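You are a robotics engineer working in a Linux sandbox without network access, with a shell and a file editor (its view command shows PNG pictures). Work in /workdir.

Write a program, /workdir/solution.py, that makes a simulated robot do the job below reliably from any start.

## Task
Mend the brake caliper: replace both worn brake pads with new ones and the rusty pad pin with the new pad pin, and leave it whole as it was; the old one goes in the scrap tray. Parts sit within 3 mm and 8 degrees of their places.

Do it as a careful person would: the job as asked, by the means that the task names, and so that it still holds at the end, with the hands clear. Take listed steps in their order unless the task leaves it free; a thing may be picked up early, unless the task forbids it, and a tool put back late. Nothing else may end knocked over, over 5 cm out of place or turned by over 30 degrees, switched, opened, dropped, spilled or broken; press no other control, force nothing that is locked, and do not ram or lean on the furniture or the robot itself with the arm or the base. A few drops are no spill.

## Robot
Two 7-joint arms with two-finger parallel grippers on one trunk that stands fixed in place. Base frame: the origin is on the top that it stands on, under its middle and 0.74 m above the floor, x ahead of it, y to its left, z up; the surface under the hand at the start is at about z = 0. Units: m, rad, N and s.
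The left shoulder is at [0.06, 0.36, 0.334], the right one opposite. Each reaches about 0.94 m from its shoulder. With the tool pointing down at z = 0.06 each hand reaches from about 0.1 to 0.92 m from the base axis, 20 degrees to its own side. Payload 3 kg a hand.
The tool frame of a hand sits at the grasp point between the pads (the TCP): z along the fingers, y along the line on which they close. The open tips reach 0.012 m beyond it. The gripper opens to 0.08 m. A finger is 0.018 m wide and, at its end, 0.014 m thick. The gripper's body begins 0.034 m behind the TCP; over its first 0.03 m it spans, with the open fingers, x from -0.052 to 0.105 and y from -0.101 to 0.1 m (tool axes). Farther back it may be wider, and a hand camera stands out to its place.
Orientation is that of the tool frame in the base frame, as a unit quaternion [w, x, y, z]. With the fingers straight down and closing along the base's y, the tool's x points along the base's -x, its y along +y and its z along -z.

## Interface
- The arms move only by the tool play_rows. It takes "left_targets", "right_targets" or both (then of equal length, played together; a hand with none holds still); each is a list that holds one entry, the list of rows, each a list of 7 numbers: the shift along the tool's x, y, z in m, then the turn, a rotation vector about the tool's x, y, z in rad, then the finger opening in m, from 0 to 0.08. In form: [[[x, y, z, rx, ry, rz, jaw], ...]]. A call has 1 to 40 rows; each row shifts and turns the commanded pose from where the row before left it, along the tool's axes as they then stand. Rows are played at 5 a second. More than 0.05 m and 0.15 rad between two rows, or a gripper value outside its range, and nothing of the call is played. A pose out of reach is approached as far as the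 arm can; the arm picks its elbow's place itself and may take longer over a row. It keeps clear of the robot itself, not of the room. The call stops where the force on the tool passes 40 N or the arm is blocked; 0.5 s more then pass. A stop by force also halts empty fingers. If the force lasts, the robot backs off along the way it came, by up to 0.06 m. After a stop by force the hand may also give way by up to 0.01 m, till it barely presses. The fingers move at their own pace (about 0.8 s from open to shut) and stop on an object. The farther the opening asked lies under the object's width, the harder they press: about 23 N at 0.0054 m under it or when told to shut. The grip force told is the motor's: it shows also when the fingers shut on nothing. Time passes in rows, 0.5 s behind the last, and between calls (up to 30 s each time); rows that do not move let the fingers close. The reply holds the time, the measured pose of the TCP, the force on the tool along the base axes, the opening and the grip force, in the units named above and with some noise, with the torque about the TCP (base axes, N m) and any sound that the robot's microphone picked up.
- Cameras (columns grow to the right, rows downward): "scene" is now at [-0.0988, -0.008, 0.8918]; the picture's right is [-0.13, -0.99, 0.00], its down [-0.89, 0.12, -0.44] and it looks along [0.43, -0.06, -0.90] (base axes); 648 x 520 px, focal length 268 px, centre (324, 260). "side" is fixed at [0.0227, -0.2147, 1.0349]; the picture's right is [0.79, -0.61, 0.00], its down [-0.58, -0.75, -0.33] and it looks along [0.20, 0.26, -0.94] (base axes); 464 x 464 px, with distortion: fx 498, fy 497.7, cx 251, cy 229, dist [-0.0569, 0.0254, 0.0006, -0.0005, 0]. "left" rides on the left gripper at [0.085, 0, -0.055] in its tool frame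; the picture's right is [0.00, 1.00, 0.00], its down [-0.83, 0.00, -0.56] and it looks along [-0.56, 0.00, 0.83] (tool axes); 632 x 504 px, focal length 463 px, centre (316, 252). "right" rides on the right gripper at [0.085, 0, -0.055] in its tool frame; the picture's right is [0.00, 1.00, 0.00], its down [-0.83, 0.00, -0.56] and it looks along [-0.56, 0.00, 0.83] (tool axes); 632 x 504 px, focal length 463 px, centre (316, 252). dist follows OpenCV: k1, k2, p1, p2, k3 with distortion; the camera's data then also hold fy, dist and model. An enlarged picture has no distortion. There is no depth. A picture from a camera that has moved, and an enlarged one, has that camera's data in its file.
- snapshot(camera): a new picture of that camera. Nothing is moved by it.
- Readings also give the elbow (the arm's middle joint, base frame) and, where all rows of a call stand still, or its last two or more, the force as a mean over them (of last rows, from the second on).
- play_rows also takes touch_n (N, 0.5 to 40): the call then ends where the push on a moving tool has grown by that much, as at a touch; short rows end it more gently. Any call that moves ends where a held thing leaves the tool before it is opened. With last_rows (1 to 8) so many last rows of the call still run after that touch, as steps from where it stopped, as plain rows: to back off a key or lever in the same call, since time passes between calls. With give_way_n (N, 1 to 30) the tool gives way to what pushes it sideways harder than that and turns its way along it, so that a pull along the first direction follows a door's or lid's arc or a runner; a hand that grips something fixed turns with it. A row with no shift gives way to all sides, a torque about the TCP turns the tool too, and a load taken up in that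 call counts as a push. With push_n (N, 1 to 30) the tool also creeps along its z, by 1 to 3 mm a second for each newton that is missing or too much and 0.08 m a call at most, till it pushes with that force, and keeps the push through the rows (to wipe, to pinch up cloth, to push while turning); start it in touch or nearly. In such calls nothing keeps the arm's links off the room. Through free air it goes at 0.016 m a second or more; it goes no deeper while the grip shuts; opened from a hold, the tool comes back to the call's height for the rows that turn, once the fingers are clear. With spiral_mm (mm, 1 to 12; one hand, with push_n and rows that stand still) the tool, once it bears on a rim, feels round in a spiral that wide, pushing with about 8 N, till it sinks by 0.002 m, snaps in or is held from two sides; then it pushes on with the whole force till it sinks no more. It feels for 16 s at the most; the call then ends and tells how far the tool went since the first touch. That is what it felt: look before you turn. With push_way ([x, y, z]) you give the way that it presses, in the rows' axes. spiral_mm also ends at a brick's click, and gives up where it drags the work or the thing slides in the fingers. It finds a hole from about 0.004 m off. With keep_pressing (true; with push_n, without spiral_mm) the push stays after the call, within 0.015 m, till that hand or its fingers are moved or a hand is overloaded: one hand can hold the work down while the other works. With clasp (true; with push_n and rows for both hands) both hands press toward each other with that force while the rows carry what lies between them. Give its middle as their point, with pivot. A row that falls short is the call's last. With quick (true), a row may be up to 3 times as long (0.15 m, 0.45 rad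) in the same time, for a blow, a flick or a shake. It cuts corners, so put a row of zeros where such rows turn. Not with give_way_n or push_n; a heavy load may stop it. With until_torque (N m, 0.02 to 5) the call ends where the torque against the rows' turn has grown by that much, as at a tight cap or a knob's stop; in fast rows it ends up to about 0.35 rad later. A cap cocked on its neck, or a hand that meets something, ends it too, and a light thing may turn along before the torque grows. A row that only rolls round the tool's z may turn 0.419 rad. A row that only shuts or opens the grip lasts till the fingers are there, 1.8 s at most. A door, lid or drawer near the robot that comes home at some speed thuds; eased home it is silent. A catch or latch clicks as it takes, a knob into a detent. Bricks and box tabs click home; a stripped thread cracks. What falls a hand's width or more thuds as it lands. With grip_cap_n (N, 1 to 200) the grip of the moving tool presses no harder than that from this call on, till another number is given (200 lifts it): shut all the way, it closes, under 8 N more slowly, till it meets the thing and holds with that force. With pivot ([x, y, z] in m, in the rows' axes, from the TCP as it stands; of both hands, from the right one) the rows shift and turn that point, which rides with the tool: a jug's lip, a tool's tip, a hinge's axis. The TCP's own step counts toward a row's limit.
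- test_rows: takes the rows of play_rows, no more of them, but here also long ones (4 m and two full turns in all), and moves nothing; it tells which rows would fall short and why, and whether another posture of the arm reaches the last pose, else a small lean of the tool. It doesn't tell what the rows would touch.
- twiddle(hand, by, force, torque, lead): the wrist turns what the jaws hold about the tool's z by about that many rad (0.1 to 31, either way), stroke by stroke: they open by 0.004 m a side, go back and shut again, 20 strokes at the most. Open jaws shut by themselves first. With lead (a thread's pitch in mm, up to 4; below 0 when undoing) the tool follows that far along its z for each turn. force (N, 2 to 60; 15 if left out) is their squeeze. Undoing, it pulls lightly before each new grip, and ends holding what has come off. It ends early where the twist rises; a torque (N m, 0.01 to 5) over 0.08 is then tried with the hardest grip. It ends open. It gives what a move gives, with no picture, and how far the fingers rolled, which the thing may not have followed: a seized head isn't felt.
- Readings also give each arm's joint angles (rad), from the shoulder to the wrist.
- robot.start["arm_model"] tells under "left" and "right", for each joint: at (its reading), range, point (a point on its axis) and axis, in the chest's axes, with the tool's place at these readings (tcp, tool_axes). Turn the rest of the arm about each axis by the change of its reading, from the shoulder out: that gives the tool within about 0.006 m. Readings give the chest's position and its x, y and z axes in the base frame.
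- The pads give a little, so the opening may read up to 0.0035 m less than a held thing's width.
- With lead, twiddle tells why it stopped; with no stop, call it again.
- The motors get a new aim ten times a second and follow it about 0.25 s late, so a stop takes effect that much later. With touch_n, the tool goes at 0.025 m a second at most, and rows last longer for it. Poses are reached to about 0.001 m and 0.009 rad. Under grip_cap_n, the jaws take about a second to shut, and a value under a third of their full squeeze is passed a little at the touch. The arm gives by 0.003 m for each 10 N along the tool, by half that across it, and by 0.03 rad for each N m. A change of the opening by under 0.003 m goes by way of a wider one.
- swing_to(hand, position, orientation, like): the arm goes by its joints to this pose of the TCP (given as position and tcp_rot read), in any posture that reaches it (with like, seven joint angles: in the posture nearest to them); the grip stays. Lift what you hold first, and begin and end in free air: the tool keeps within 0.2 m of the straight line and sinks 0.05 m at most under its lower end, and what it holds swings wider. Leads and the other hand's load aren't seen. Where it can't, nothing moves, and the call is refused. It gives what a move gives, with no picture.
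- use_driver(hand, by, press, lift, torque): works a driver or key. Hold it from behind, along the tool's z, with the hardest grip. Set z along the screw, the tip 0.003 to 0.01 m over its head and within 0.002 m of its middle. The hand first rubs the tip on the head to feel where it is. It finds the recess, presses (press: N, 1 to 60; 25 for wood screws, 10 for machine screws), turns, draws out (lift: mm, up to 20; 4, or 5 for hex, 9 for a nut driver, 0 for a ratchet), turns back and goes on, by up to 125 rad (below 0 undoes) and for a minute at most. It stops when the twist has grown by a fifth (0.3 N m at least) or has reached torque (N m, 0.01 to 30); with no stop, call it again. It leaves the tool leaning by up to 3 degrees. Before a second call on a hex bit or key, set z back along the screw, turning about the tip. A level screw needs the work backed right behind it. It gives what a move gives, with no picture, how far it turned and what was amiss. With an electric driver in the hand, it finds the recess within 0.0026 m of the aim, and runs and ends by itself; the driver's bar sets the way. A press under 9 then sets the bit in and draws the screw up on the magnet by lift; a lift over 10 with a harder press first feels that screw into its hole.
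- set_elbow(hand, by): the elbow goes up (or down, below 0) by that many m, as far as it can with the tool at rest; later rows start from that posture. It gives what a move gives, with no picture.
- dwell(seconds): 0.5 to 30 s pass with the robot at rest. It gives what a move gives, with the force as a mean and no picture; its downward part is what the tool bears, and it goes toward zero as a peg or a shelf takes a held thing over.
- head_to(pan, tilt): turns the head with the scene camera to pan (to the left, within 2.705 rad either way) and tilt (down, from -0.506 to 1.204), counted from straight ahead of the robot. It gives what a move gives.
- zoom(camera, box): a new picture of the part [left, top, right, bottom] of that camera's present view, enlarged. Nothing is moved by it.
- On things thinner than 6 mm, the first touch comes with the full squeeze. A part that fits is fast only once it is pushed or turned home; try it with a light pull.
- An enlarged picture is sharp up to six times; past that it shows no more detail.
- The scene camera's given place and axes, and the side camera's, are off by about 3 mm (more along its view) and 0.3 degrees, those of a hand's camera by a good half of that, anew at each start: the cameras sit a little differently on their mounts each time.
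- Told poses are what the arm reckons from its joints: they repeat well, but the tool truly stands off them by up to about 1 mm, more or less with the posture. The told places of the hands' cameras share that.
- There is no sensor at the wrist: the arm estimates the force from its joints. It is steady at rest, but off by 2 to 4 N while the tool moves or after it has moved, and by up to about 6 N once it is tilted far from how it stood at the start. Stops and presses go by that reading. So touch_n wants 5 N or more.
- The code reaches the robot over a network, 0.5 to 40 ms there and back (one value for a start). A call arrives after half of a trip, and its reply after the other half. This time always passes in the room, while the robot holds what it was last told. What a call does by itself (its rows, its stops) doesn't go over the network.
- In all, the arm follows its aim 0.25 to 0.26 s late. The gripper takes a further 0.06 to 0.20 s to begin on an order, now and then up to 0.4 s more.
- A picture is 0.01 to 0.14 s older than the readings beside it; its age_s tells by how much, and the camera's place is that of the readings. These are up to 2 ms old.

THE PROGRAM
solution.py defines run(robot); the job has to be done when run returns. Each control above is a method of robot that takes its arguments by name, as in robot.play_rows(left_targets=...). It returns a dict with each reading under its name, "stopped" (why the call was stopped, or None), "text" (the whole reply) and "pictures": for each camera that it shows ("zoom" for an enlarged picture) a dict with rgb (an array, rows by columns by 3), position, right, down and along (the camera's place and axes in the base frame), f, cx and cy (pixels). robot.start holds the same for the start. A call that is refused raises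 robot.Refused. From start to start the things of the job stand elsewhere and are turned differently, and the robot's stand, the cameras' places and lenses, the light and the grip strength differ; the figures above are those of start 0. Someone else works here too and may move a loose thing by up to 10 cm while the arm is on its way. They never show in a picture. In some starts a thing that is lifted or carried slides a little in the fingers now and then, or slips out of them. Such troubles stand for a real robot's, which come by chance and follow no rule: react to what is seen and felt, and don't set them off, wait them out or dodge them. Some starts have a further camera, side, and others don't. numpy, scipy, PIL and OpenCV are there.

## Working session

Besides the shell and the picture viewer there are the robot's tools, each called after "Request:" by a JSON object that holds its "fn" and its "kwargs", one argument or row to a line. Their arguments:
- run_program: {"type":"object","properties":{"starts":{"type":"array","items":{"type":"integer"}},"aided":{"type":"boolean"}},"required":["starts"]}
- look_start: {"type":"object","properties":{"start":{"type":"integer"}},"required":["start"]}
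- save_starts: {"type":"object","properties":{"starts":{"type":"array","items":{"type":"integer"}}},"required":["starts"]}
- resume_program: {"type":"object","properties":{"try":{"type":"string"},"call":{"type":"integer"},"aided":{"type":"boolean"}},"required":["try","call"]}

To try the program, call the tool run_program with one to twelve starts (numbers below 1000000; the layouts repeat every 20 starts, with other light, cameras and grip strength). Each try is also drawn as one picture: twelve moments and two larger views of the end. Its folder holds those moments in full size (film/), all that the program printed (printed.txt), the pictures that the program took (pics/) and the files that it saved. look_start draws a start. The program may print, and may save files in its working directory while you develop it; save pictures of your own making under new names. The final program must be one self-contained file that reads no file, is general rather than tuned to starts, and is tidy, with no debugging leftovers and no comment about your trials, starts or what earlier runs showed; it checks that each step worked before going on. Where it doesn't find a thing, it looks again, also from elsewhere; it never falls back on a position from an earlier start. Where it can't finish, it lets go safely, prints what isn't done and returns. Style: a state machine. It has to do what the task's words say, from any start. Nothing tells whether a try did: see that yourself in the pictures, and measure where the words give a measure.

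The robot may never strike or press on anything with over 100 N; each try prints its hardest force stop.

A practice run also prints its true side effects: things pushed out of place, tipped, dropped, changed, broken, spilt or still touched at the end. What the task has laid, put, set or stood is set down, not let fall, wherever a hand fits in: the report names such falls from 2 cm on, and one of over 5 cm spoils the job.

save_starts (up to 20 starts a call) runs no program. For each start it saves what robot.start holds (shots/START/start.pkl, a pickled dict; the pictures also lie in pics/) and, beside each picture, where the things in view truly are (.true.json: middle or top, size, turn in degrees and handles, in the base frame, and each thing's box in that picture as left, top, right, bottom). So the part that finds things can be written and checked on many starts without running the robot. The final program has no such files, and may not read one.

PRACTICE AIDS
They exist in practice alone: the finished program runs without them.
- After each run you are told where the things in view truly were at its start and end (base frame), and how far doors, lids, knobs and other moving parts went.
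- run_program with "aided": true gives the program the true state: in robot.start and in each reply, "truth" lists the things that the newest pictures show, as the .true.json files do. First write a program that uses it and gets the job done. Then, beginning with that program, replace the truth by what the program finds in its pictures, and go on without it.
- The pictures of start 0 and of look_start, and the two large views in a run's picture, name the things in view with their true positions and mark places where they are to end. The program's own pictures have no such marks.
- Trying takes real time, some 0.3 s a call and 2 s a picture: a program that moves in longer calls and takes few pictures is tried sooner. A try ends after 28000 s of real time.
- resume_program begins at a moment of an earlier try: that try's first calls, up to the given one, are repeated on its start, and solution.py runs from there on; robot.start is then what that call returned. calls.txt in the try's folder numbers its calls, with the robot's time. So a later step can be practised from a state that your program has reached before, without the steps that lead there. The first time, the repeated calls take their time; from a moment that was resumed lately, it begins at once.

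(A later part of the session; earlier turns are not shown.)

View /workdir/dev/out.png

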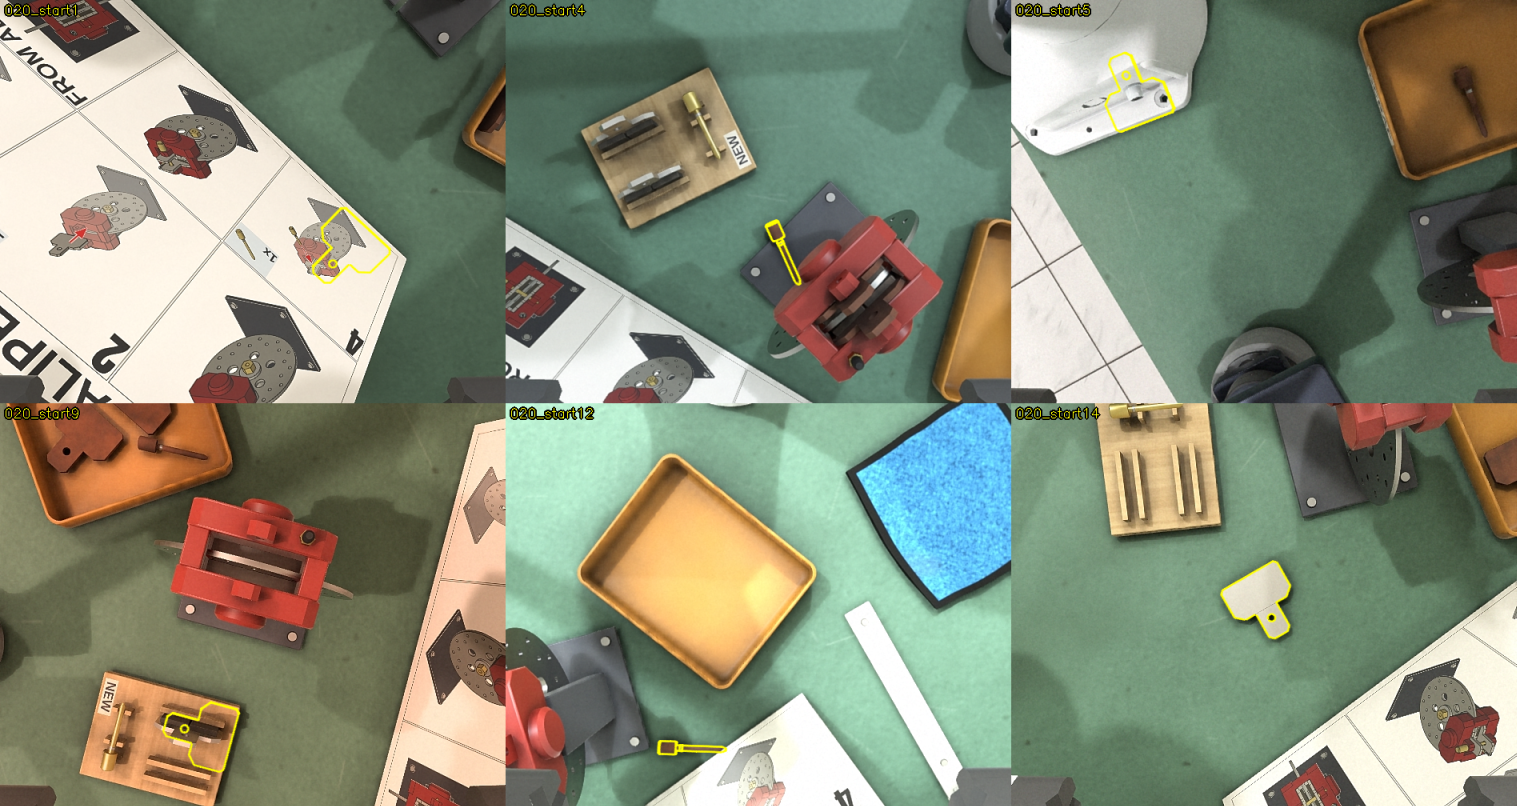

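```bash
cd /workdir && wc -l src/*.py && cat src/10_geometry.py src/20_models.py
```

```text
  222 src/10_geometry.py
  188 src/20_models.py
  173 src/30_vision.py
  218 src/40_arm.py
  187 src/50_bench.py
  229 src/60_plans.py
  409 src/70_job.py
 1626 total
"""Mend the brake caliper: scrap the rusty pin and both worn pads, then fit the new ones.

Things are found by laying their edge models over pictures of the hand cameras. The same models
tell which grip and which arm have room. The job itself is the state machine Job at the end.
Lengths are in mm and angles in degrees (joint angles in rad); a pose is a 4 x 4 matrix.
"""
import contextlib
import heapq
import itertools
from dataclasses import dataclass
from enum import Enum, auto

import cv2
import numpy as np
from numpy.linalg import inv, norm
from scipy.spatial.transform import Rotation


# ---------------------------------------------------------------------------------------- poses

def shift(x=0.0, y=0.0, z=0.0):
    pose = np.eye(4)
    pose[:3, 3] = x, y, z
    return pose


def turn(x=0.0, y=0.0, z=0.0):
    """The turn by the rotation vector (x, y, z)."""
    pose = np.eye(4)
    pose[:3, :3] = cv2.Rodrigues(np.radians([x, y, z]))[0]
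    return pose


def nudge(six):
    return shift(*six[:3]) @ turn(*six[3:])


def place(pose, points):
    """The points of a frame as they lie when it has this pose (or each of these poses)."""
    return np.asarray(points, float) @ np.swapaxes(pose[..., :3, :3], -1, -2) + pose[..., None, :3, 3]


def rolled_upright(pose):
    """The pose, rolled about its x until its z points up as far as it can."""
    return pose @ turn(x=np.degrees(np.arctan2(-pose[2, 1], pose[2, 2])))


def squared(held):
    """The pose of a pin in the tool frame, rolled until its z points back at the hand as far as it can."""
    return DOWN @ rolled_upright(DOWN @ held)


def heading(pose):
    return np.degrees(np.arctan2(pose[1, 0], pose[0, 0]))


def rotation_between(a, b):
    """The rotation vector, in a's axes, that turns a as b is turned."""
    return Rotation.from_matrix(a[:3, :3].T @ b[:3, :3]).as_rotvec(degrees=True)


def distance(a, b):
    return norm(a[:3, 3] - b[:3, 3])


def blend(a, b, share):
    return shift(*(b[:3, 3] - a[:3, 3]) * share) @ a @ turn(*rotation_between(a, b) * share)


def tipped(a, b):
    """The rotation vector of the shortest turn from one direction to another."""
    return unit(np.cross(a, b)) * np.degrees(np.arccos(np.clip(unit(a) @ unit(b), -1, 1)))


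def slant(tool):
    """How far the fingers of a tool pose point away from straight down."""
    return np.degrees(np.arccos(np.clip(-tool[..., 2, 2], -1, 1)))


def unit(vectors):
    return vectors / np.maximum(norm(vectors, axis=-1, keepdims=True), 1e-12)


def wrapped(angle):
    return (angle + 180) % 360 - 180


UP = np.array([0.0, 0.0, 1.0])
DOWN = turn(x=180)


# --------------------------------------------------------------------------------------- shapes

class Solid:
    """A convex body through rings of corners. A hollow solid shows its edges but is no body;
    a rough one is a body, but its edges are not looked for."""

    def __init__(self, rings, rough=False, hollow=False):
        self.rough, self.hollow = rough, hollow
        self.rings = rings = np.array(rings, float)
        count = rings.shape[1]
        following = np.roll(rings, -1, axis=1)
        walls = unit(np.cross(following[1:] - rings[:-1], following[:-1] - rings[1:]))
        lids = np.repeat(unit(np.cross(rings, following).sum(1))[:, None], count, axis=1)
        normals = np.concatenate([lids[:1], walls, lids[-1:]])
        anchors = np.concatenate([rings[:1], rings])
        normals *= np.sign(((anchors - rings.mean((0, 1))) * normals).sum(-1, keepdims=True))
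        planes = np.concatenate([normals, -(normals * anchors).sum(-1, keepdims=True)], axis=-1)
        self.planes = planes.reshape(-1, 4)[count - 1:1 - count]
        # An edge is its two ends and the normals of the two faces that meet there.
        around = np.stack([rings, following, normals[:-1], normals[1:]], 2)
        along = np.stack([rings[:-1], rings[1:], normals[1:-1], np.roll(normals[1:-1], 1, 1)], 2)
        self.edges = np.concatenate([around, along]).reshape(-1, 4, 3)


def prism(outline, x0, x1, **kind):
    return Solid([[(x, y, z) for y, z in outline] for x in (x0, x1)], **kind)


def block(x0, x1, y0, y1, z0, z1, **kind):
    return prism([(y0, z0), (y1, z0), (y1, z1), (y0, z1)], x0, x1, **kind)


def circle(radius, count):
    angles = np.arange(count) * 2 * np.pi / count
    return radius * np.c_[np.cos(angles), np.sin(angles)]


def shaft(profile, z=0.0, count=24, **kind):
    """A round body along x; the profile lists (x, radius)."""
    return Solid([[(x, a, z + b) for a, b in circle(r, count)] for x, r in profile], **kind)


def column(foot, top, radius, taper=0.0):
    ends = ((*foot, radius), (*top, radius - taper))
    return Solid([[(x + a, y + b, z) for a, b in circle(r, 12)] for x, y, z, r in ends], rough=True)


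def shell(half_x, half_y, radius, z0, z1):
    """A hollow box with round upright edges."""
    arcs = circle(radius, 32)[1::2]
    outline = arcs + np.sign(arcs) * ((half_x, half_y) - arcs.max(0))
    return Solid([[(x, y, z) for x, y in outline] for z in (z0, z1)], hollow=True)


def mirrored(half):
    return list(half) + [(-a, b) for a, b in reversed(half)]


def points_along(edges, step):
    """Points about a step apart on the edges, and the number of the edge of each."""
    lengths = norm(edges[:, 1] - edges[:, 0], axis=1)
    ends = np.cumsum(lengths)
    stations = np.arange(step / 2, lengths.sum(), step)
    index = np.searchsorted(ends, stations)
    share = ((ends[index] - stations) / lengths[index])[:, None]
    return edges[index, 0] * share + edges[index, 1] * (1 - share), index


class Model:
    """The shape of a thing: a union of solids."""

    def __init__(self, *solids):
        self.bodies = [solid for solid in solids if not solid.hollow]
        self.planes = np.concatenate([body.planes for body in self.bodies])
        self.firsts = np.cumsum([0] + [len(body.planes) for body in self.bodies[:-1]])
        self.corners = np.concatenate([body.rings.reshape(-1, 3) for body in self.bodies])
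        shown = [solid for solid in solids if not solid.rough] or solids
        self.edges = np.concatenate([solid.edges for solid in shown])
        self.owners = np.concatenate([
            np.full(len(solid.edges), -1 if solid.hollow else self.bodies.index(solid)) for solid in shown])
        self.middle = (self.edges[:, 0].min(0) + self.edges[:, 0].max(0)) / 2
        self.radius = norm(self.edges[:, 0] - self.middle, axis=1).max()

    def covers(self, points, eye, swell):
        """For each point and each body, swollen so much: is it in the way to the eye?"""
        height = points @ self.planes[:, :3].T + self.planes[:, 3] - swell
        climb = unit(eye - points) @ self.planes[:, :3].T
        crossing = -height / np.where(np.abs(climb) < 1e-9, 1e-9, climb)
        enters = np.maximum.reduceat(np.where(climb <= -1e-9, crossing, 0), self.firsts, axis=1)
        leaves = np.minimum.reduceat(np.where(climb > -1e-9, crossing, np.inf), self.firsts, axis=1)
        return (leaves > enters) & (enters < norm(eye - points, axis=1, keepdims=True))

    def outline(self, eye, step):
        """Points on the edges that show from the eye, and the edges' directions there."""
        sight = eye - self.edges[:, 0]
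        facing = (sight[:, None] * self.edges[:, 2:]).sum(-1) > 0
        sharp = (self.edges[:, 2] * self.edges[:, 3]).sum(-1) < 0.85
        showing = (facing[:, 0] != facing[:, 1]) | (sharp & facing[:, 0])
        points, index = points_along(self.edges[showing], step)
        edges, owners = self.edges[showing][index], self.owners[showing][index, None]
        covered = self.covers(points, eye, np.where(owners < 0, -0.05, 0.1))
        free = ~(covered & (owners != np.arange(len(self.bodies)))).any(1)
        return points[free], unit(edges[free, 1] - edges[free, 0])

    def gaps(self, points, limit):
        """About how far each point is from the shape, up to the limit; below zero inside."""
        gaps = np.full(len(points), float(limit))
        near = np.flatnonzero(within(points, self.corners, limit))
        for body in self.bodies:
            index = near[within(points[near], body.rings.reshape(-1, 3), limit)]
            heights = points[index] @ body.planes[:, :3].T + body.planes[:, 3]
            gaps[index] = np.minimum(gaps[index], heights.max(1))
        return gaps

    def resting(self, pose, level):
        """The pose, raised or lowered until the shape just touches that level."""
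        return shift(z=level - place(pose, self.corners)[:, 2].min()) @ pose


def within(points, corners, margin):
    return ((points > corners.min(0) - margin) & (points < corners.max(0) + margin)).all(1)


def skin(x0, x1, y0, y1, z0, z1, step):
    """Points all over the faces of a box."""
    low, high = np.array([x0, y0, z0]), np.array([x1, y1, z1])
    axes = [np.linspace(a, b, int(np.ceil((b - a) / step)) + 1) for a, b in zip(low, high)]
    points = np.array(list(itertools.product(*axes)))
    return points[((points == low) | (points == high)).any(1)]


# ------------------------------------------------------------------------ the things of the job

SIDES = (1, -1)

# A pad: the origin is in its hole, z runs up the tab, and the lining lies toward -x.
PAD_FOOT = 45.5
PAD_HINGE = (0.0, 0.0, 8.0)     # where the fingers hold the tab by its edges
TAB_WIDTH = 22.0
PAD_WIDTH = 60.0
PAD = Model(
    prism(mirrored([(7, 18), (11, 14), (11, -12)]), -2, 2),
    prism(mirrored([(22, -10.8), (30, -17.8), (30, -42.5), (27, -PAD_FOOT)]), -2, 2),
    block(-6.9, -2, -25.9, 25.9, -42.4, -19.1),
    prism(circle(3.5, 16) - (0, 0.5), -2, 2, hollow=True))

# A pin: the origin is under its head, which lies toward +x.
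PIN_LENGTH = 47.3
HEAD_WIDTH = 12.0
PIN_SLOPE = 4.5                 # as it lies on level ground
PIN = Model(
    shaft([(0, 5.55), (1, 6.03), (15.2, 6.03), (16.15, 5.1)]),
    shaft([(-PIN_LENGTH, 1.05), (3.5 - PIN_LENGTH, 2.55), (0, 2.55)]),
    shaft([(-5.9, 2.8), (-3.4, 2.8)]))

# The caliper: the origin is on the pin's axis over the disc, and the pin's head lies toward +x.
BORE_HEIGHT = 181.4
CALIPER = Model(
    *(solid for s in SIDES for solid in (
        prism(mirrored([(38.1, -11.6), (46, -19), (46, -38), (33.6, -52.3)]), s * 12.3, s * 29.7),
        prism(mirrored([(4, 7), (8, 3), (8, -13)]), s * 13.4, s * 22),
        block(-12.3, 12.3, s * 30.9, s * 43.8, -24, -12.1),
        shaft([(s * 28, 17), (s * 36, 17), (s * 39, 14)], z=-32))),
    shaft([(-2, 77.4), (2, 77.4)], z=-94.7, count=48, rough=True),
    shaft([(2, 14), (12, 10)], z=-94.7, count=8, rough=True),
    column((-21, 28, -12), (-21, 28, -2), 4.2),
    column((-21, 28, -2), (-21, 28, 7), 3),
    block(-29, -10, -18, 18, -174, -51, rough=True),
    block(-55, 55, -60, 60, -BORE_HEIGHT, 8 - BORE_HEIGHT, rough=True),
    *(column((44 * a, 49 * b, -174), (44 * a, 49 * b, -170), 5) for a in SIDES for b in SIDES))
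PAD_SEATS = (shift(x=9.5), turn(z=180) @ shift(x=9.5))
PIN_SEAT = shift(x=22)

# The wooden holder of the new parts, the tray, the leaflet and the wire rack have their origins on the table.
HOLDER = Model(
    block(-49.9, 49.9, -64.9, 64.9, 0, 11.6),
    *(block(x + s * 5, x + s * 9.9, -5, 55, 11, 23.8) for x in (-25, 25) for s in SIDES),
    *(block(x - 2, x + 2, -47, -29, 11, 24) for x in (-22, 8)),
    *(block(x - 2, x + 2, s * 3.3 - 38, s * 9 - 38, 24, 26.9) for x in (-22, 8) for s in SIDES),
    block(20, 24, -47, -29, 11, 20.4))
PAD_SLOTS = (shift(-22.5, 25, 12 + PAD_FOOT), shift(27.5, 25, 12 + PAD_FOOT))
PIN_CRADLE = shift(17.2, -38, 26.5)

TRAY_FLOOR, TRAY_RIM = 4.0, 30.0
TRAY = Model(
    block(-63, 63, -78, 78, 0, TRAY_FLOOR, rough=True),
    *(block(s * 66, s * 67.2, -78, 78, 0, TRAY_RIM - 1, rough=True) for s in SIDES),
    *(block(-63, 63, s * 81, s * 82.2, 0, TRAY_RIM - 1, rough=True) for s in SIDES),
    shell(70, 85, 11, 3, TRAY_RIM),
    shell(67.5, 82.5, 8.5, TRAY_RIM - 0.1, TRAY_RIM))

LEAFLET = Model(
    prism([(0, 2), (150, 262), (153, 260), (3, 0)], -210, 210),
    prism([(6, 0), (145, 240), (193, 0)], -190, 190, rough=True))

RACK_FOOT = Model(block(-204, 10, -12.5, 12.5, 0, 4))
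RACK = Model(
    *RACK_FOOT.bodies,
    block(-6, 6, -6, 6, 4, 350),
    block(-8, 8, 7, 400, 0, 350, rough=True),
    block(-8, 8, -8, 400, 351, 410, rough=True),
    block(-135, 0, 50, 400, 310, 350, rough=True))

# The robot's post, the feet of its arms and the far end of its work space, in the base frame.
TRUNK = Model(
    block(680, 900, -900, 900, 0, 900, rough=True),
    column((0, 0, 0), (0, 0, 95), 50),
    block(-105, 68, -29, 29, 85, 112, rough=True),
    column((0, 0, 110), (-120, 0, 850), 19),
    *(column((42, s * 360, 0), (60, s * 360, 140), 92, taper=32) for s in SIDES))

# An arm in the ready posture, with the origin under its shoulder.
PARKED_ARM = Model(
    prism(mirrored([(60, 520), (132, 380), (132, 290), (58, 140)]), -58, 58),
    block(-60, 60, -60, 60, 400, 600),
    block(-30, 540, -120, 120, 600, 900))

# A hand, in its tool frame.
FINGER_TIP = 11.7
FINGER_OUTLINE = mirrored(
    [(4.45 + a, FINGER_TIP - 4.3 + b) for b, a in circle(4.3, 16)[:5]] + [(8.75, FINGER_TIP - 17.5)])
CAMERA_MOUNT = shift(85, 0, -55) @ turn(y=-34.25) @ turn(z=90)
HAND_SKIN = np.concatenate([
    skin(-22, 22, -102, 102, -108, -34, 11),
    skin(-32, 32, -45, 45, -108, -45, 13),
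    skin(-52, -29, -17, 17, -86, -42, 12),
    skin(70, 108, -17, 17, -85, -46, 12),
    skin(30, 70, -6, 6, -100, -72, 14),
    skin(-45, 45, -45, 45, -165, -108, 18),
    skin(-35, 35, -98, 98, -160, -112, 18)])


def fingers(gap):
    """The model of a hand's two fingers at an opening."""
    def layer(s, y0, y1):
        return Solid([[(x, s * (gap / 2 + y), z) for x, z in FINGER_OUTLINE] for y in (y0, y1)])

    def stem(s):
        outline = [(8.3, -6), (15, -6), (25, -23), (25, -35), (17, -35), (17, -22)]
        return prism([(s * (gap / 2 + y), z) for y, z in outline[:5]], -9.5, 9.5, rough=True)

    return Model(*(solid for s in SIDES for solid in (layer(s, 0.25, 9.8), layer(s, 9.95, 14.7), stem(s))))


def finger_skin(gap):
    """Points on the two fingers, the same number at any opening."""
    one = np.concatenate([
        [(x, y, z) for x, z in FINGER_OUTLINE + [(0, FINGER_TIP), (-8.75, 1), (8.75, 1)] for y in (0, 5, 10, 14.7)],
        [(x, y, z) for x in (-9.5, 0, 9.5) for y, z in ((18, -11), (21.5, -17), (25, -23), (25, -30))]])
    return np.concatenate([(one + (0, gap / 2, 0)) * (1, s, 1) for s in SIDES])


@dataclass(eq=False)
class Thing:
    name: str
    model: Model
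    pose: np.ndarray = None     # where it was last seen

    @property
    def middle(self):
        return place(self.pose, [self.model.middle])[0]

    def covers(self, points, eye):
        """Which of the points it hides from the eye."""
        back = inv(self.pose)
        return self.model.covers(place(back, points), place(back, [eye])[0], 0).any(1)

    def gap(self, points, limit):
        """The least gap between it and the points, up to the limit."""
        return self.model.gaps(place(inv(self.pose), points), limit).min()


@dataclass(eq=False)
class Part(Thing):
    source: Thing = None        # what it sits in at first,
    berth: np.ndarray = None    # and its pose in that
    seats: tuple = ()           # the poses in the caliper where it may end; none for scrap
    setbacks: int = 0


@dataclass(eq=False)
class Grip:
    pose: np.ndarray            # of the tool, in the part's frame
    width: float
    cost: float
    proper: bool = False        # the part can be fitted from this grip


def pad_grips():
    """By the edges of the tab; for a pad that lies awkwardly also by other edges or by its faces."""
    for flip in (turn(), turn(z=180)):
        for pitch, depth in itertools.product(range(-120, 121, 15), (5.2, 3.7, 2.5)):
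            pose = shift(z=3.8 + depth) @ turn(y=pitch) @ shift(x=-2) @ flip @ DOWN @ shift(z=depth - FINGER_TIP)
            hidden = place(inv(pose), [PAD.middle])[0, 0] < -12
            yield Grip(pose, TAB_WIDTH, (5.2 - depth) / 2 + 2 * hidden, True)
        reach = flip @ DOWN @ shift(z=4 - FINGER_TIP)
        for angle in range(0, 360, 15):
            for x in (0, -3):
                yield Grip(shift(x, 0, -30) @ turn(y=angle) @ reach, PAD_WIDTH, 4 - x / 2)
            for x, y, z, width in ((0, 0, -13.7, 63.5), (0, -21, -28.2, 34.7), (0, 21, -28.2, 34.7),
                                   (-6, -15, -30.7, 23.3), (-6, 15, -30.7, 23.3)):
                yield Grip(shift(x, y, z) @ turn(x=90) @ turn(y=angle) @ reach, width, 5)
            for x, y, z, width in ((0, 0, 12, 4), (-2.5, -20, -30, 9), (-2.5, 20, -30, 9), (-2.5, 0, -36, 9)):
                yield Grip(shift(x, y, z) @ turn(x=angle) @ turn(z=90) @ reach, width, 5)


def pin_grips():
    """Across the head, with the shank before the camera; else turned round, across the shank or end to end."""
    spots = ((10, HEAD_WIDTH, 4.2, 0), (12, HEAD_WIDTH, 2.5, 2), (-12, 5, 3, 4), (-35, 5, 2, 5))
    for flip, roll in itertools.product((180, 0), range(-45, 46, 15)):
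        for pitch, (x, width, depth, cost) in itertools.product(range(-90, 91, 15), spots):
            pose = shift(x) @ turn(x=roll) @ turn(y=pitch) @ turn(z=flip) @ DOWN @ shift(z=depth - FINGER_TIP)
            yield Grip(pose, width, cost + (flip == 0), x > 0 and flip == 180)
        for pitch in (0, PIN_SLOPE):
            pose = shift(-15.6) @ turn(y=pitch) @ turn(x=roll) @ turn(z=flip + 90) @ DOWN @ shift(z=4 - FINGER_TIP)
            yield Grip(pose, 63.4, 4)


GRIPS = {PAD: list(pad_grips()), PIN: list(pin_grips())}
```

```bash
cd /workdir && cat src/30_vision.py
```

```text
# --------------------------------------------------------------------------------------- seeing

class Picture:
    """A picture of a hand camera, with that camera's pose and the things that ride in front of it."""

    def __init__(self, shot, pose, foreground=()):
        self.rgb, self.focal, self.pose, self.foreground = shot["rgb"], shot["f"], pose, foreground
        self.centre = np.array([shot["cx"], shot["cy"]]) - 0.5
        self.size = np.array(self.rgb.shape[1::-1])
        self.tones = cv2.GaussianBlur(16 * np.sqrt(self.rgb.astype(np.float32) + 8), (0, 0), 0.8)

    def pixels(self, points):
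        seen = place(inv(self.pose), points)
        return seen[:, :2] / np.maximum(seen[:, 2:], 1.0) * self.focal + self.centre

    def shows(self, points, hiders=()):
        """Which points lie in the picture, with none of the hiders in front of them."""
        pixels = self.pixels(points)
        shown = ((pixels > 4) & (pixels < self.size - 5)).all(1)
        for hider in (*self.foreground, *hiders):
            shown[shown] = ~hider.covers(points[shown], self.pose[:3, 3])
        return shown

    def edges_across(self, pixels, along, reach):
        """The clearest edges within reach across lines: their offsets in pixels and their weights."""
        across = along[:, ::-1] * (1, -1)
        steps = np.arange(-reach - 2, reach + 3)

        def strip(aside):
            grid = pixels[:, None] + across[:, None] * steps[:, None] + along[:, None] * aside
            return cv2.remap(self.tones, grid.astype(np.float32), None, cv2.INTER_LINEAR,
                             borderMode=cv2.BORDER_REPLICATE)

        strips = [strip(aside) for aside in (-3, -1, 1, 3)]
        mean = sum(strips) / 4
        contrast = norm(mean[:, 2:] - mean[:, :-2], axis=2) / 2
        askew = norm(strips[3] + strips[2] - strips[1] - strips[0], axis=2)[:, 2:-2] / 8
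        before, here, after = contrast[:, :-2], contrast[:, 1:-1], contrast[:, 2:]
        strength = np.where((here >= before) & (here > after), here - 1.5 * askew, 0)
        offsets = steps[2:-2] + np.clip(0.5 * (before - after) / np.minimum(before - 2 * here + after, -1e-6), -1, 1)
        best = np.argsort(-strength, axis=1)[:, :6]
        strength = np.maximum(np.take_along_axis(strength, best, 1) - 0.7, 0)
        return np.take_along_axis(offsets, best, 1), strength / (strength + 2)


def edge_evidence(model, pose, picture, doubt, hiders):
    """For points on the model's outline: how they move across it with a nudge of the pose,
    and the offsets (mm) and weights of the picture's edges near them. Also the share that is in view."""
    eye = (inv(pose) @ picture.pose)[:3, 3]
    points, directions = model.outline(eye, model.radius / 30)
    shown = picture.shows(place(pose, points), hiders)
    if shown.sum() < 20:
        return None
    points, directions = points[shown], directions[shown]
    pixels = picture.pixels(place(pose, points))
    along = unit(picture.pixels(place(pose, points + 0.1 * directions)) - pixels)
    scale = picture.focal / norm(eye - model.middle)
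    moved = np.stack([picture.pixels(place(pose @ nudge(six), points)) - pixels for six in 0.01 * np.eye(6)], 1)
    slopes = (moved * (along[:, None, ::-1] * (1, -1))).sum(-1) / (0.01 * scale)
    reach = np.percentile(norm(slopes * doubt, axis=1), 90) * 1.2 + 1
    offsets, weights = picture.edges_across(pixels, along, max(4, int(reach * scale)))
    return (slopes, offsets / scale, weights, np.full(len(points), max(0.25, 0.8 / scale))), shown.mean()


def best_nudge(evidence, starts, stiffness, drift):
    """Pulls the outline onto the edges from each start; gives the best nudge and how well it fits."""
    slopes, offsets, weights, grain = evidence
    products = (slopes[:, :, None] * slopes[:, None, :]).reshape(-1, 36)
    nudges = starts
    for blur in (6, 4, 3, 2, 1.5, 1, 1, 1):
        misses = (offsets - (nudges @ slopes.T)[..., None]).astype(np.float32)
        votes = weights / np.square(1 + np.square(misses / (1.5 * blur * grain[:, None]).astype(np.float32)))
        chosen = votes.argmax(-1)[..., None]
        votes, misses = (np.take_along_axis(values, chosen, -1)[..., 0] for values in (votes, misses))
        scores = votes.mean(1)
        pulls = votes * 2000 / len(slopes)
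        matrices = (pulls @ products).reshape(-1, 6, 6) + np.diag(stiffness)
        forces = (pulls * misses) @ slopes - (nudges + drift) * stiffness
        nudges = nudges + np.linalg.solve(matrices, forces[..., None])[..., 0]
        nudges = nudges[np.argsort(-scores)[:max(4, 2 * len(nudges) // 3)]]
    return nudges[0], scores.max()


@dataclass
class Sighting:
    pose: np.ndarray
    match: float = 0.0          # how well the outline in view lies on edges
    in_view: float = 0.0        # the share of the outline that is in view
    extent: int = 0             # the number of its points in view

    @property
    def merit(self):
        """Of two sightings in the same pictures, the one that explains more edges is the better."""
        return (self.weight - 0.25) * self.extent

    @property
    def weight(self):
        return self.match * 1.15 * self.in_view / (self.in_view + 0.15)


def fit(model, pose, pictures, doubt, hiders=()):
    """Lays the model over the pictures, near a pose that may be off by the doubt (a nudge)."""
    doubt = np.array(doubt, float)
    chance = np.random.default_rng(0)
    drift = np.zeros(6)
    for share, count in ((1.0, 80), (0.25, 12), (0.05, 1)):
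        found = list(filter(None, (edge_evidence(model, pose, each, doubt * share, hiders) for each in pictures)))
        if not found:
            return Sighting(pose)
        evidence, in_view = zip(*found)
        starts = chance.uniform(-1, 1, (count, 6)) * doubt * share
        starts[0] = 0
        step, match = best_nudge([np.concatenate(each) for each in zip(*evidence)], starts, 4 / doubt ** 2, drift)
        pose, drift = pose @ nudge(step), drift + step
    return Sighting(pose, match, max(in_view), sum(len(slopes) for slopes, *_ in evidence))


class EdgeMap:
    """The edges of a picture, laid on a level square of the room and sorted by their direction."""
    DIRECTIONS = 12

    def __init__(self, picture, middle, radius, cell):
        self.eye, self.middle, self.radius, self.cell = picture.pose[:3, 3], np.array(middle, float), radius, cell
        self.count = int(2 * radius / cell)
        axis = np.arange(self.count) * cell - radius
        spots = np.stack(np.meshgrid(axis, axis, [0.0]), -1).reshape(-1, 3) + self.middle
        pixels = picture.pixels(spots).reshape(self.count, self.count, 2).astype(np.float32)
        blur = 0.5 * cell * picture.focal / norm(self.eye - self.middle)
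        tones = cv2.remap(cv2.GaussianBlur(picture.tones, (0, 0), blur), pixels, None, cv2.INTER_LINEAR,
                          borderMode=cv2.BORDER_REPLICATE)
        dx, dy = cv2.Sobel(tones, -1, 1, 0), cv2.Sobel(tones, -1, 0, 1)
        edges = cv2.Canny(dx.astype(np.int16), dy.astype(np.int16), 14, 28, L2gradient=True) > 0
        edges &= picture.shows(spots).reshape(edges.shape)
        angles = 0.5 * np.arctan2((2 * dx * dy).sum(-1), (dx * dx - dy * dy).sum(-1)) + np.pi / 2
        layers = []
        for angle in np.arange(self.DIRECTIONS) * np.pi / self.DIRECTIONS:
            alike = edges & (np.abs(np.sin(angles - angle)) < 0.3)
            layers.append(np.exp(-np.square(np.minimum(
                cv2.distanceTransform((~alike).astype(np.uint8), cv2.DIST_L2, 3), 20) / 2)))
        clutter = cv2.GaussianBlur(np.mean(layers, axis=0), (0, 0), 5)
        self.layers = np.array(layers) - 0.7 * clutter

    def scores(self, model, pose, offsets):
        """How well the outline lies on edges, with the pose shifted by each pair of offsets in y and x."""
        points, directions = model.outline(place(inv(pose), [self.eye])[0], model.radius / 6)
        points, directions = place(pose, points) - self.eye, directions @ pose[:3, :3].T
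        runs = directions[:, :2] - points[:, :2] * directions[:, 2:] / points[:, 2:]
        layer = np.round(np.arctan2(runs[:, 1], runs[:, 0]) * self.DIRECTIONS / np.pi).astype(int) % self.DIRECTIONS
        stretch = (self.middle[2] - self.eye[2]) / points[:, 2, None, None]
        spots = (points[:, :2, None] + offsets) * stretch + (self.eye - self.middle)[:2, None]
        cells = np.clip(np.round((spots + self.radius) / self.cell).astype(int), 0, self.count - 1)
        rows = (layer[:, None] * self.count + cells[:, 1]) * self.count
        return self.layers.take(rows[:, :, None] + cells[:, 0, None, :]).sum(0) / (len(points) + 8)

    def likely_poses(self, model, attitudes, count):
        """The poses that fit best anywhere on the map, of attitudes that stand at the origin."""
        offsets = np.arange(model.radius / 2 - self.radius, self.radius - model.radius / 2, 2 * self.cell)
        found = []
        for attitude in attitudes:
            pose = shift(*(self.middle - place(attitude, [model.middle])[0])[:2]) @ attitude
            scores = self.scores(model, pose, offsets)
            rows, columns = np.nonzero((scores == cv2.dilate(scores, np.ones((7, 7)))) & (scores > 0.15))
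            found += [(scores[r, c], offsets[c], offsets[r], pose) for r, c in zip(rows, columns)]
        poses = []
        for _, x, y, pose in sorted(found, key=lambda entry: -entry[0]):
            pose = shift(x, y) @ pose
            if all(distance(pose, other) > 6 * self.cell or norm(rotation_between(pose, other)) > 20 for other in poses):
                poses.append(pose)
                if len(poses) == count:
                    break
        return poses
```

```bash
cd /workdir && cat src/40_arm.py; cat /tmp/chain.py
```

```text
# --------------------------------------------------------------------------------------- moving

class Trouble(Exception):
    """A step did not go as planned."""


class Slipped(Trouble):
    """The part has left the fingers."""


class OutOfReach(Trouble):
    """A move ended at the limit of the arm."""


class NoRoom(Trouble):
    """No arm has the room or the reach for a step."""


TRAVEL_HEIGHT = 300.0
FAST, STEADY, GENTLE, SLOW, CREEPING = 45.0, 20.0, 5.0, 2.5, 1.0    # mm in a row
ROW_TURN = 8.0
ROWS_IN_A_CALL = 40
FULL_GRIP = 200.0       # N
READY = shift(480, 0, 680) @ turn(z=180) @ DOWN     # the tool of an arm that stands ready, seen from its foot
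READY_JOINTS = (0.0, 0.0, 1.13, 0.0, 2.01, 0.0)     # all but the first
PARKING_TURN = 100.0


def backed(tool, way, length=np.inf):
    """The tool pose, taken back along a rising way by that length, but not above the travel height."""
    return shift(*way * np.clip((TRAVEL_HEIGHT - tool[2, 3]) / way[2], 0, length)) @ tool


class Arm:
    """One arm, its hand and its camera."""
    UPPER_ARM, FOREARM, WRIST_OFFSET, HAND_LENGTH = 327.0, 393.0, 88.0, 210.0

    def __init__(self, robot, side):
        self.robot, self.side, self.readings = robot, side, robot.start
        self.outward = 1 if side == "left" else -1
        self.shoulder = np.array([60.0, 360.0 * self.outward, 334.0])
        self.ready = shift(*self.shoulder[:2]) @ READY
        self.neighbour = Thing("the other arm", PARKED_ARM,
                               shift(*self.shoulder[:2] * (1, -1)) @ turn(z=-PARKING_TURN * self.outward))
        self.parked = False
        self.mount = CAMERA_MOUNT
        self.aim = self.tool        # rows are counted from the pose that was last asked for
        self.way_out = UP
        self.opening = min(self.gap, 80.0)
        self.load = None            # the part in the fingers, with its pose in the tool frame

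    @property
    def tool(self):
        pose = shift(*np.multiply(self.readings[self.side + "_position"], 1000))
        pose[:3, :3] = Rotation.from_quat(np.roll(self.readings[self.side + "_tcp_rot"], -1)).as_matrix()
        return pose

    @property
    def gap(self):
        return 1000 * self.readings[self.side + "_finger_gap"]

    def posture(self, tool):
        """For a tool pose: about where elbow and wrist are, and the last joint's angle from its middle."""
        along = tool[:3, 2]
        elbow = self.shoulder
        for _ in range(3):
            toward = elbow - tool[:3, 3]
            aside = unit(toward - (toward @ along) * along)
            wrist = tool[:3, 3] - self.HAND_LENGTH * along + self.WRIST_OFFSET * aside
            span, line = norm(wrist - self.shoulder), unit(wrist - self.shoulder)
            ahead = (span ** 2 + self.UPPER_ARM ** 2 - self.FOREARM ** 2) / (2 * span)
            rise = np.sqrt(max(self.UPPER_ARM ** 2 - ahead ** 2, 0))
            elbow = self.shoulder + ahead * line + rise * unit(UP - line[2] * line)
        roll = np.degrees(np.arctan2(aside @ tool[:3, 1], aside @ tool[:3, 0])) + 45 * self.outward
        return elbow, wrist, wrapped(roll)

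    def bones(self, tool):
        """For a tool pose: points in the middle of the wrist and the forearm."""
        elbow, wrist, _ = self.posture(tool)
        across = 70 * unit(np.cross(tool[:3, 2], wrist - tool[:3, 3]))
        return [wrist + share * (elbow - wrist) + aside * across
                for share, aside in ((0, 0), (0, -1), (0, 1), (0.2, -0.7), (0.2, 0.7), (0.4, 0), (0.6, 0))]

    def route(self, start, goal, height):
        """Poses that lead up to at least that height, round the shoulder and on to the goal."""
        first, last = (np.log(complex(*(pose[:2, 3] - self.shoulder[:2]))) for pose in (start, goal))
        spin = np.degrees((last - first).imag) + self.posture(goal)[2] - self.posture(start)[2]
        poses = []
        for share, level in zip(np.linspace(0, 1, 7), np.linspace(start[2, 3], goal[2, 3], 7)):
            spot = np.exp(first + (last - first) * share)
            poses.append(turn(z=spin * share) @ blend(start, turn(z=-spin) @ goal, share))
            ceiling = np.interp(abs(spot), (580, 760), (560, TRAVEL_HEIGHT))
            poses[-1][:3, 3] = *self.shoulder[:2] + (spot.real, spot.imag), max(level, min(height, ceiling))
        return poses + [goal]

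    def rows(self, poses, pace, most_turn=ROW_TURN):
        stations = [self.aim]
        for goal in poses:
            start = stations[-1]
            count = int(np.ceil(max(distance(start, goal) / pace, norm(rotation_between(start, goal)) / most_turn)))
            stations += [blend(start, goal, (step + 1) / count) for step in range(count)]
        return [[*((inv(a) @ b)[:3, 3] / 1000).tolist(), *np.radians(rotation_between(a, b)).tolist(),
                 self.opening / 1000] for a, b in zip(stations, stations[1:] or stations)]

    def reaches(self, poses):
        for coarseness in (1, 1.5, 2, 3, 8):
            rows = self.rows(poses, 50 * coarseness, 20 * coarseness)
            if len(rows) <= ROWS_IN_A_CALL:
                break
        try:
            reply = self.robot.test_rows(**{self.side + "_targets": [rows]})
        except self.robot.Refused:
            return False
        return "fall short" not in reply["text"]

    def move(self, *poses, pace=STEADY, **options):
        """Goes through the poses. Tells whether a touch that was asked for ended the move."""
        rows, goal = self.rows(poses, pace), (self.aim, *poses)[-1]
        for first in range(0, len(rows), ROWS_IN_A_CALL):
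            self.readings = self.robot.play_rows(
                **{self.side + "_targets": [rows[first:first + ROWS_IN_A_CALL]]}, **options)
            stopped, self.aim = self.readings["stopped"] or "", self.tool
            if self.load and (self.gap < 1 or "left the tool" in stopped):
                raise Slipped("it slipped out of the fingers")
            if "left the tool" in stopped:
                return self.move(*poses, pace=pace, **options)
            if "as much as was asked" in stopped:
                return True
            if stopped:
                raise Trouble(f"the {self.side} arm was stopped: {stopped}")
            if "out of reach" in self.readings["text"]:
                raise OutOfReach(f"the {self.side} arm came to its limit")
        self.aim = goal
        return False

    def feel(self, *poses, pace=SLOW, force=12.0):
        """Goes slowly, and only until something is touched. Tells whether that happened."""
        return self.move(*poses, pace=pace, touch_n=force)

    def withdraw(self):
        """Rises to the travel height; where the arm comes to a limit, by small steps aside."""
        for _ in range(6):
            try:
                if self.aim[2, 3] < TRAVEL_HEIGHT - 5:
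                    self.move(backed(self.aim, self.way_out))
                self.way_out = UP
                return
            except OutOfReach:
                span = self.posture(self.aim)[1] - self.shoulder
                self.feel(shift(*unit(span * (1, 1, 0)) * np.copysign(15, 450 - norm(span))) @ self.aim)
        raise Trouble(f"the {self.side} hand cannot rise")

    def swing(self, angle):
        """Goes by the joints to the ready posture, turned outward by an angle."""
        pose = shift(*self.shoulder[:2]) @ turn(z=angle * self.outward) @ READY
        try:
            self.readings = self.robot.swing_to(
                hand=self.side, position=(pose[:3, 3] / 1000).tolist(), like=[-angle * np.pi / 180, *READY_JOINTS],
                orientation=np.roll(Rotation.from_matrix(pose[:3, :3]).as_quat(), 1).tolist())
        except self.robot.Refused as refusal:
            raise Trouble(f"the {self.side} arm cannot swing: {refusal}") from refusal
        self.aim, self.parked = self.tool, angle > 0

    def park(self):
        if not self.parked:
            self.withdraw()
            self.move(*self.route(self.aim, self.ready, 480), pace=FAST)
            self.swing(PARKING_TURN)

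    def unpark(self):
        if self.parked:
            self.swing(0)

    def open(self, opening):
        self.opening, self.load = opening, None
        self.move(grip_cap_n=FULL_GRIP)

    def squeeze(self, force=FULL_GRIP):
        self.opening = 0.0
        self.move(grip_cap_n=force)

    def settle(self):
        """Comes to rest in free air, and counts further rows from where the tool then is."""
        self.move()
        self.aim = self.tool

    def picture(self, middle=None, radius=None, past_load=True):
        """A picture of the whole view, or an enlarged one of a ball in it."""
        pose = self.tool @ self.mount
        foreground = [Thing("the fingers", fingers(self.gap), self.tool)]
        if self.load and past_load:
            foreground.append(Thing(self.load.name, self.load.model, self.tool @ self.load.pose))
        lens = self.robot.start["pictures"][self.side]
        size = np.array(lens["rgb"].shape[1::-1])
        if middle is not None:
            seen = place(inv(pose), [middle])[0]
            scale = lens["f"] / max(seen[2], 1.0)
            half = size * max(radius * scale / size.min(), 0.1)
            if half[0] < size[0] / 2:
                centre = np.clip(seen[:2] * scale + (lens["cx"], lens["cy"]), half, size - half)
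                box = np.round([*centre - half, *centre + half]).tolist()
                return Picture(self.robot.zoom(camera=self.side, box=box)["pictures"]["zoom"], pose, foreground)
        return Picture(self.robot.snapshot(camera=self.side)["pictures"][self.side], pose, foreground)

    def calibrate(self):
        """Finds from the sight of the fingers where the camera sits on the hand."""
        for opening in (60.0, 75.0, 40.0):
            self.open(opening)
            self.settle()
            picture = self.picture()
            picture.foreground = ()
            sighting = fit(fingers(self.gap), self.tool, [picture], (7, 5, 7, 0.1, 0.1, 0.1))
            if sighting.match > 0.35:
                self.mount = inv(sighting.pose) @ self.tool @ self.mount
                return
        raise Trouble(f"the {self.side} camera does not show its fingers")
class Linkage:
    """The joints and links of an arm, to foresee how it will stand."""
    THICKNESS = 55.0

    def __init__(self, model, chest):
        self.zero, self.limits = np.array(model["at"]), np.transpose(model["range"])
        self.points, self.axes = 1000 * np.add(model["point"], chest), unit(np.array(model["axis"]))
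        self.tool = shift(*1000 * np.add(model["tcp"], chest))
        self.tool[:3, :3] = np.transpose(model["tool_axes"])
        self.twists = np.zeros((7, 4, 4))
        self.twists[:, :3, :3] = np.cross(np.eye(3), self.axes[:, None])
        self.twists[:, :3, 3] = np.cross(self.points, self.axes)

    def stance(self, angles):
        """At these joint angles: the pose of the tool, and the points and axes of the joints."""
        change = (angles - self.zero)[:, None, None]
        joints = np.eye(4) + np.sin(change) * self.twists + (1 - np.cos(change)) * self.twists @ self.twists
        links = np.array(list(itertools.accumulate(joints, np.matmul)))
        axes = (links[:, :3, :3] @ self.axes[..., None])[..., 0]
        return links[-1] @ self.tool, place(links, self.points[:, None])[:, 0], axes

    def step(self, angles, goal):
        """The nearest joint angles that bring the tool to a goal close by; None if there are none."""
        free = np.ones(7)
        for _ in range(6):
            tool, points, axes = self.stance(angles)
            miss = np.append(goal[:3, 3] - tool[:3, 3], 300 * cv2.Rodrigues(goal[:3, :3] @ tool[:3, :3].T)[0])
            if norm(miss) < 2:
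                return angles
            slopes = np.hstack([np.cross(axes, tool[:3, 3] - points), 300 * axes]).T * free
            wanted = angles + slopes.T @ np.linalg.solve(slopes @ slopes.T + 100 * np.eye(6), miss)
            angles = np.clip(wanted, *self.limits)
            free *= angles == wanted
        return None

    def bones(self, angles):
        """The middles of balls, as thick as the arm, that cover it from the upper arm to the hand."""
        tool, points, axes = self.stance(angles)
        elbow, wrist, along = points[3], points[4], tool[:3, 2]
        back = unit(axes[4] * (axes[4] @ (elbow - wrist)))
        aside = unit(np.cross(tool[:3, 3] - wrist, along))
        forearm = ((0, 0), (0, 80), (60, 65), (120, 60), (180, 45), (230, 0), (300, 0))
        return [points[2], elbow + 60 * axes[3], elbow - 60 * axes[3],
                *(wrist + a * back + b * aside for a, b in forearm),
                *(tool[:3, 3] - length * along for length in (195, 245))]
```

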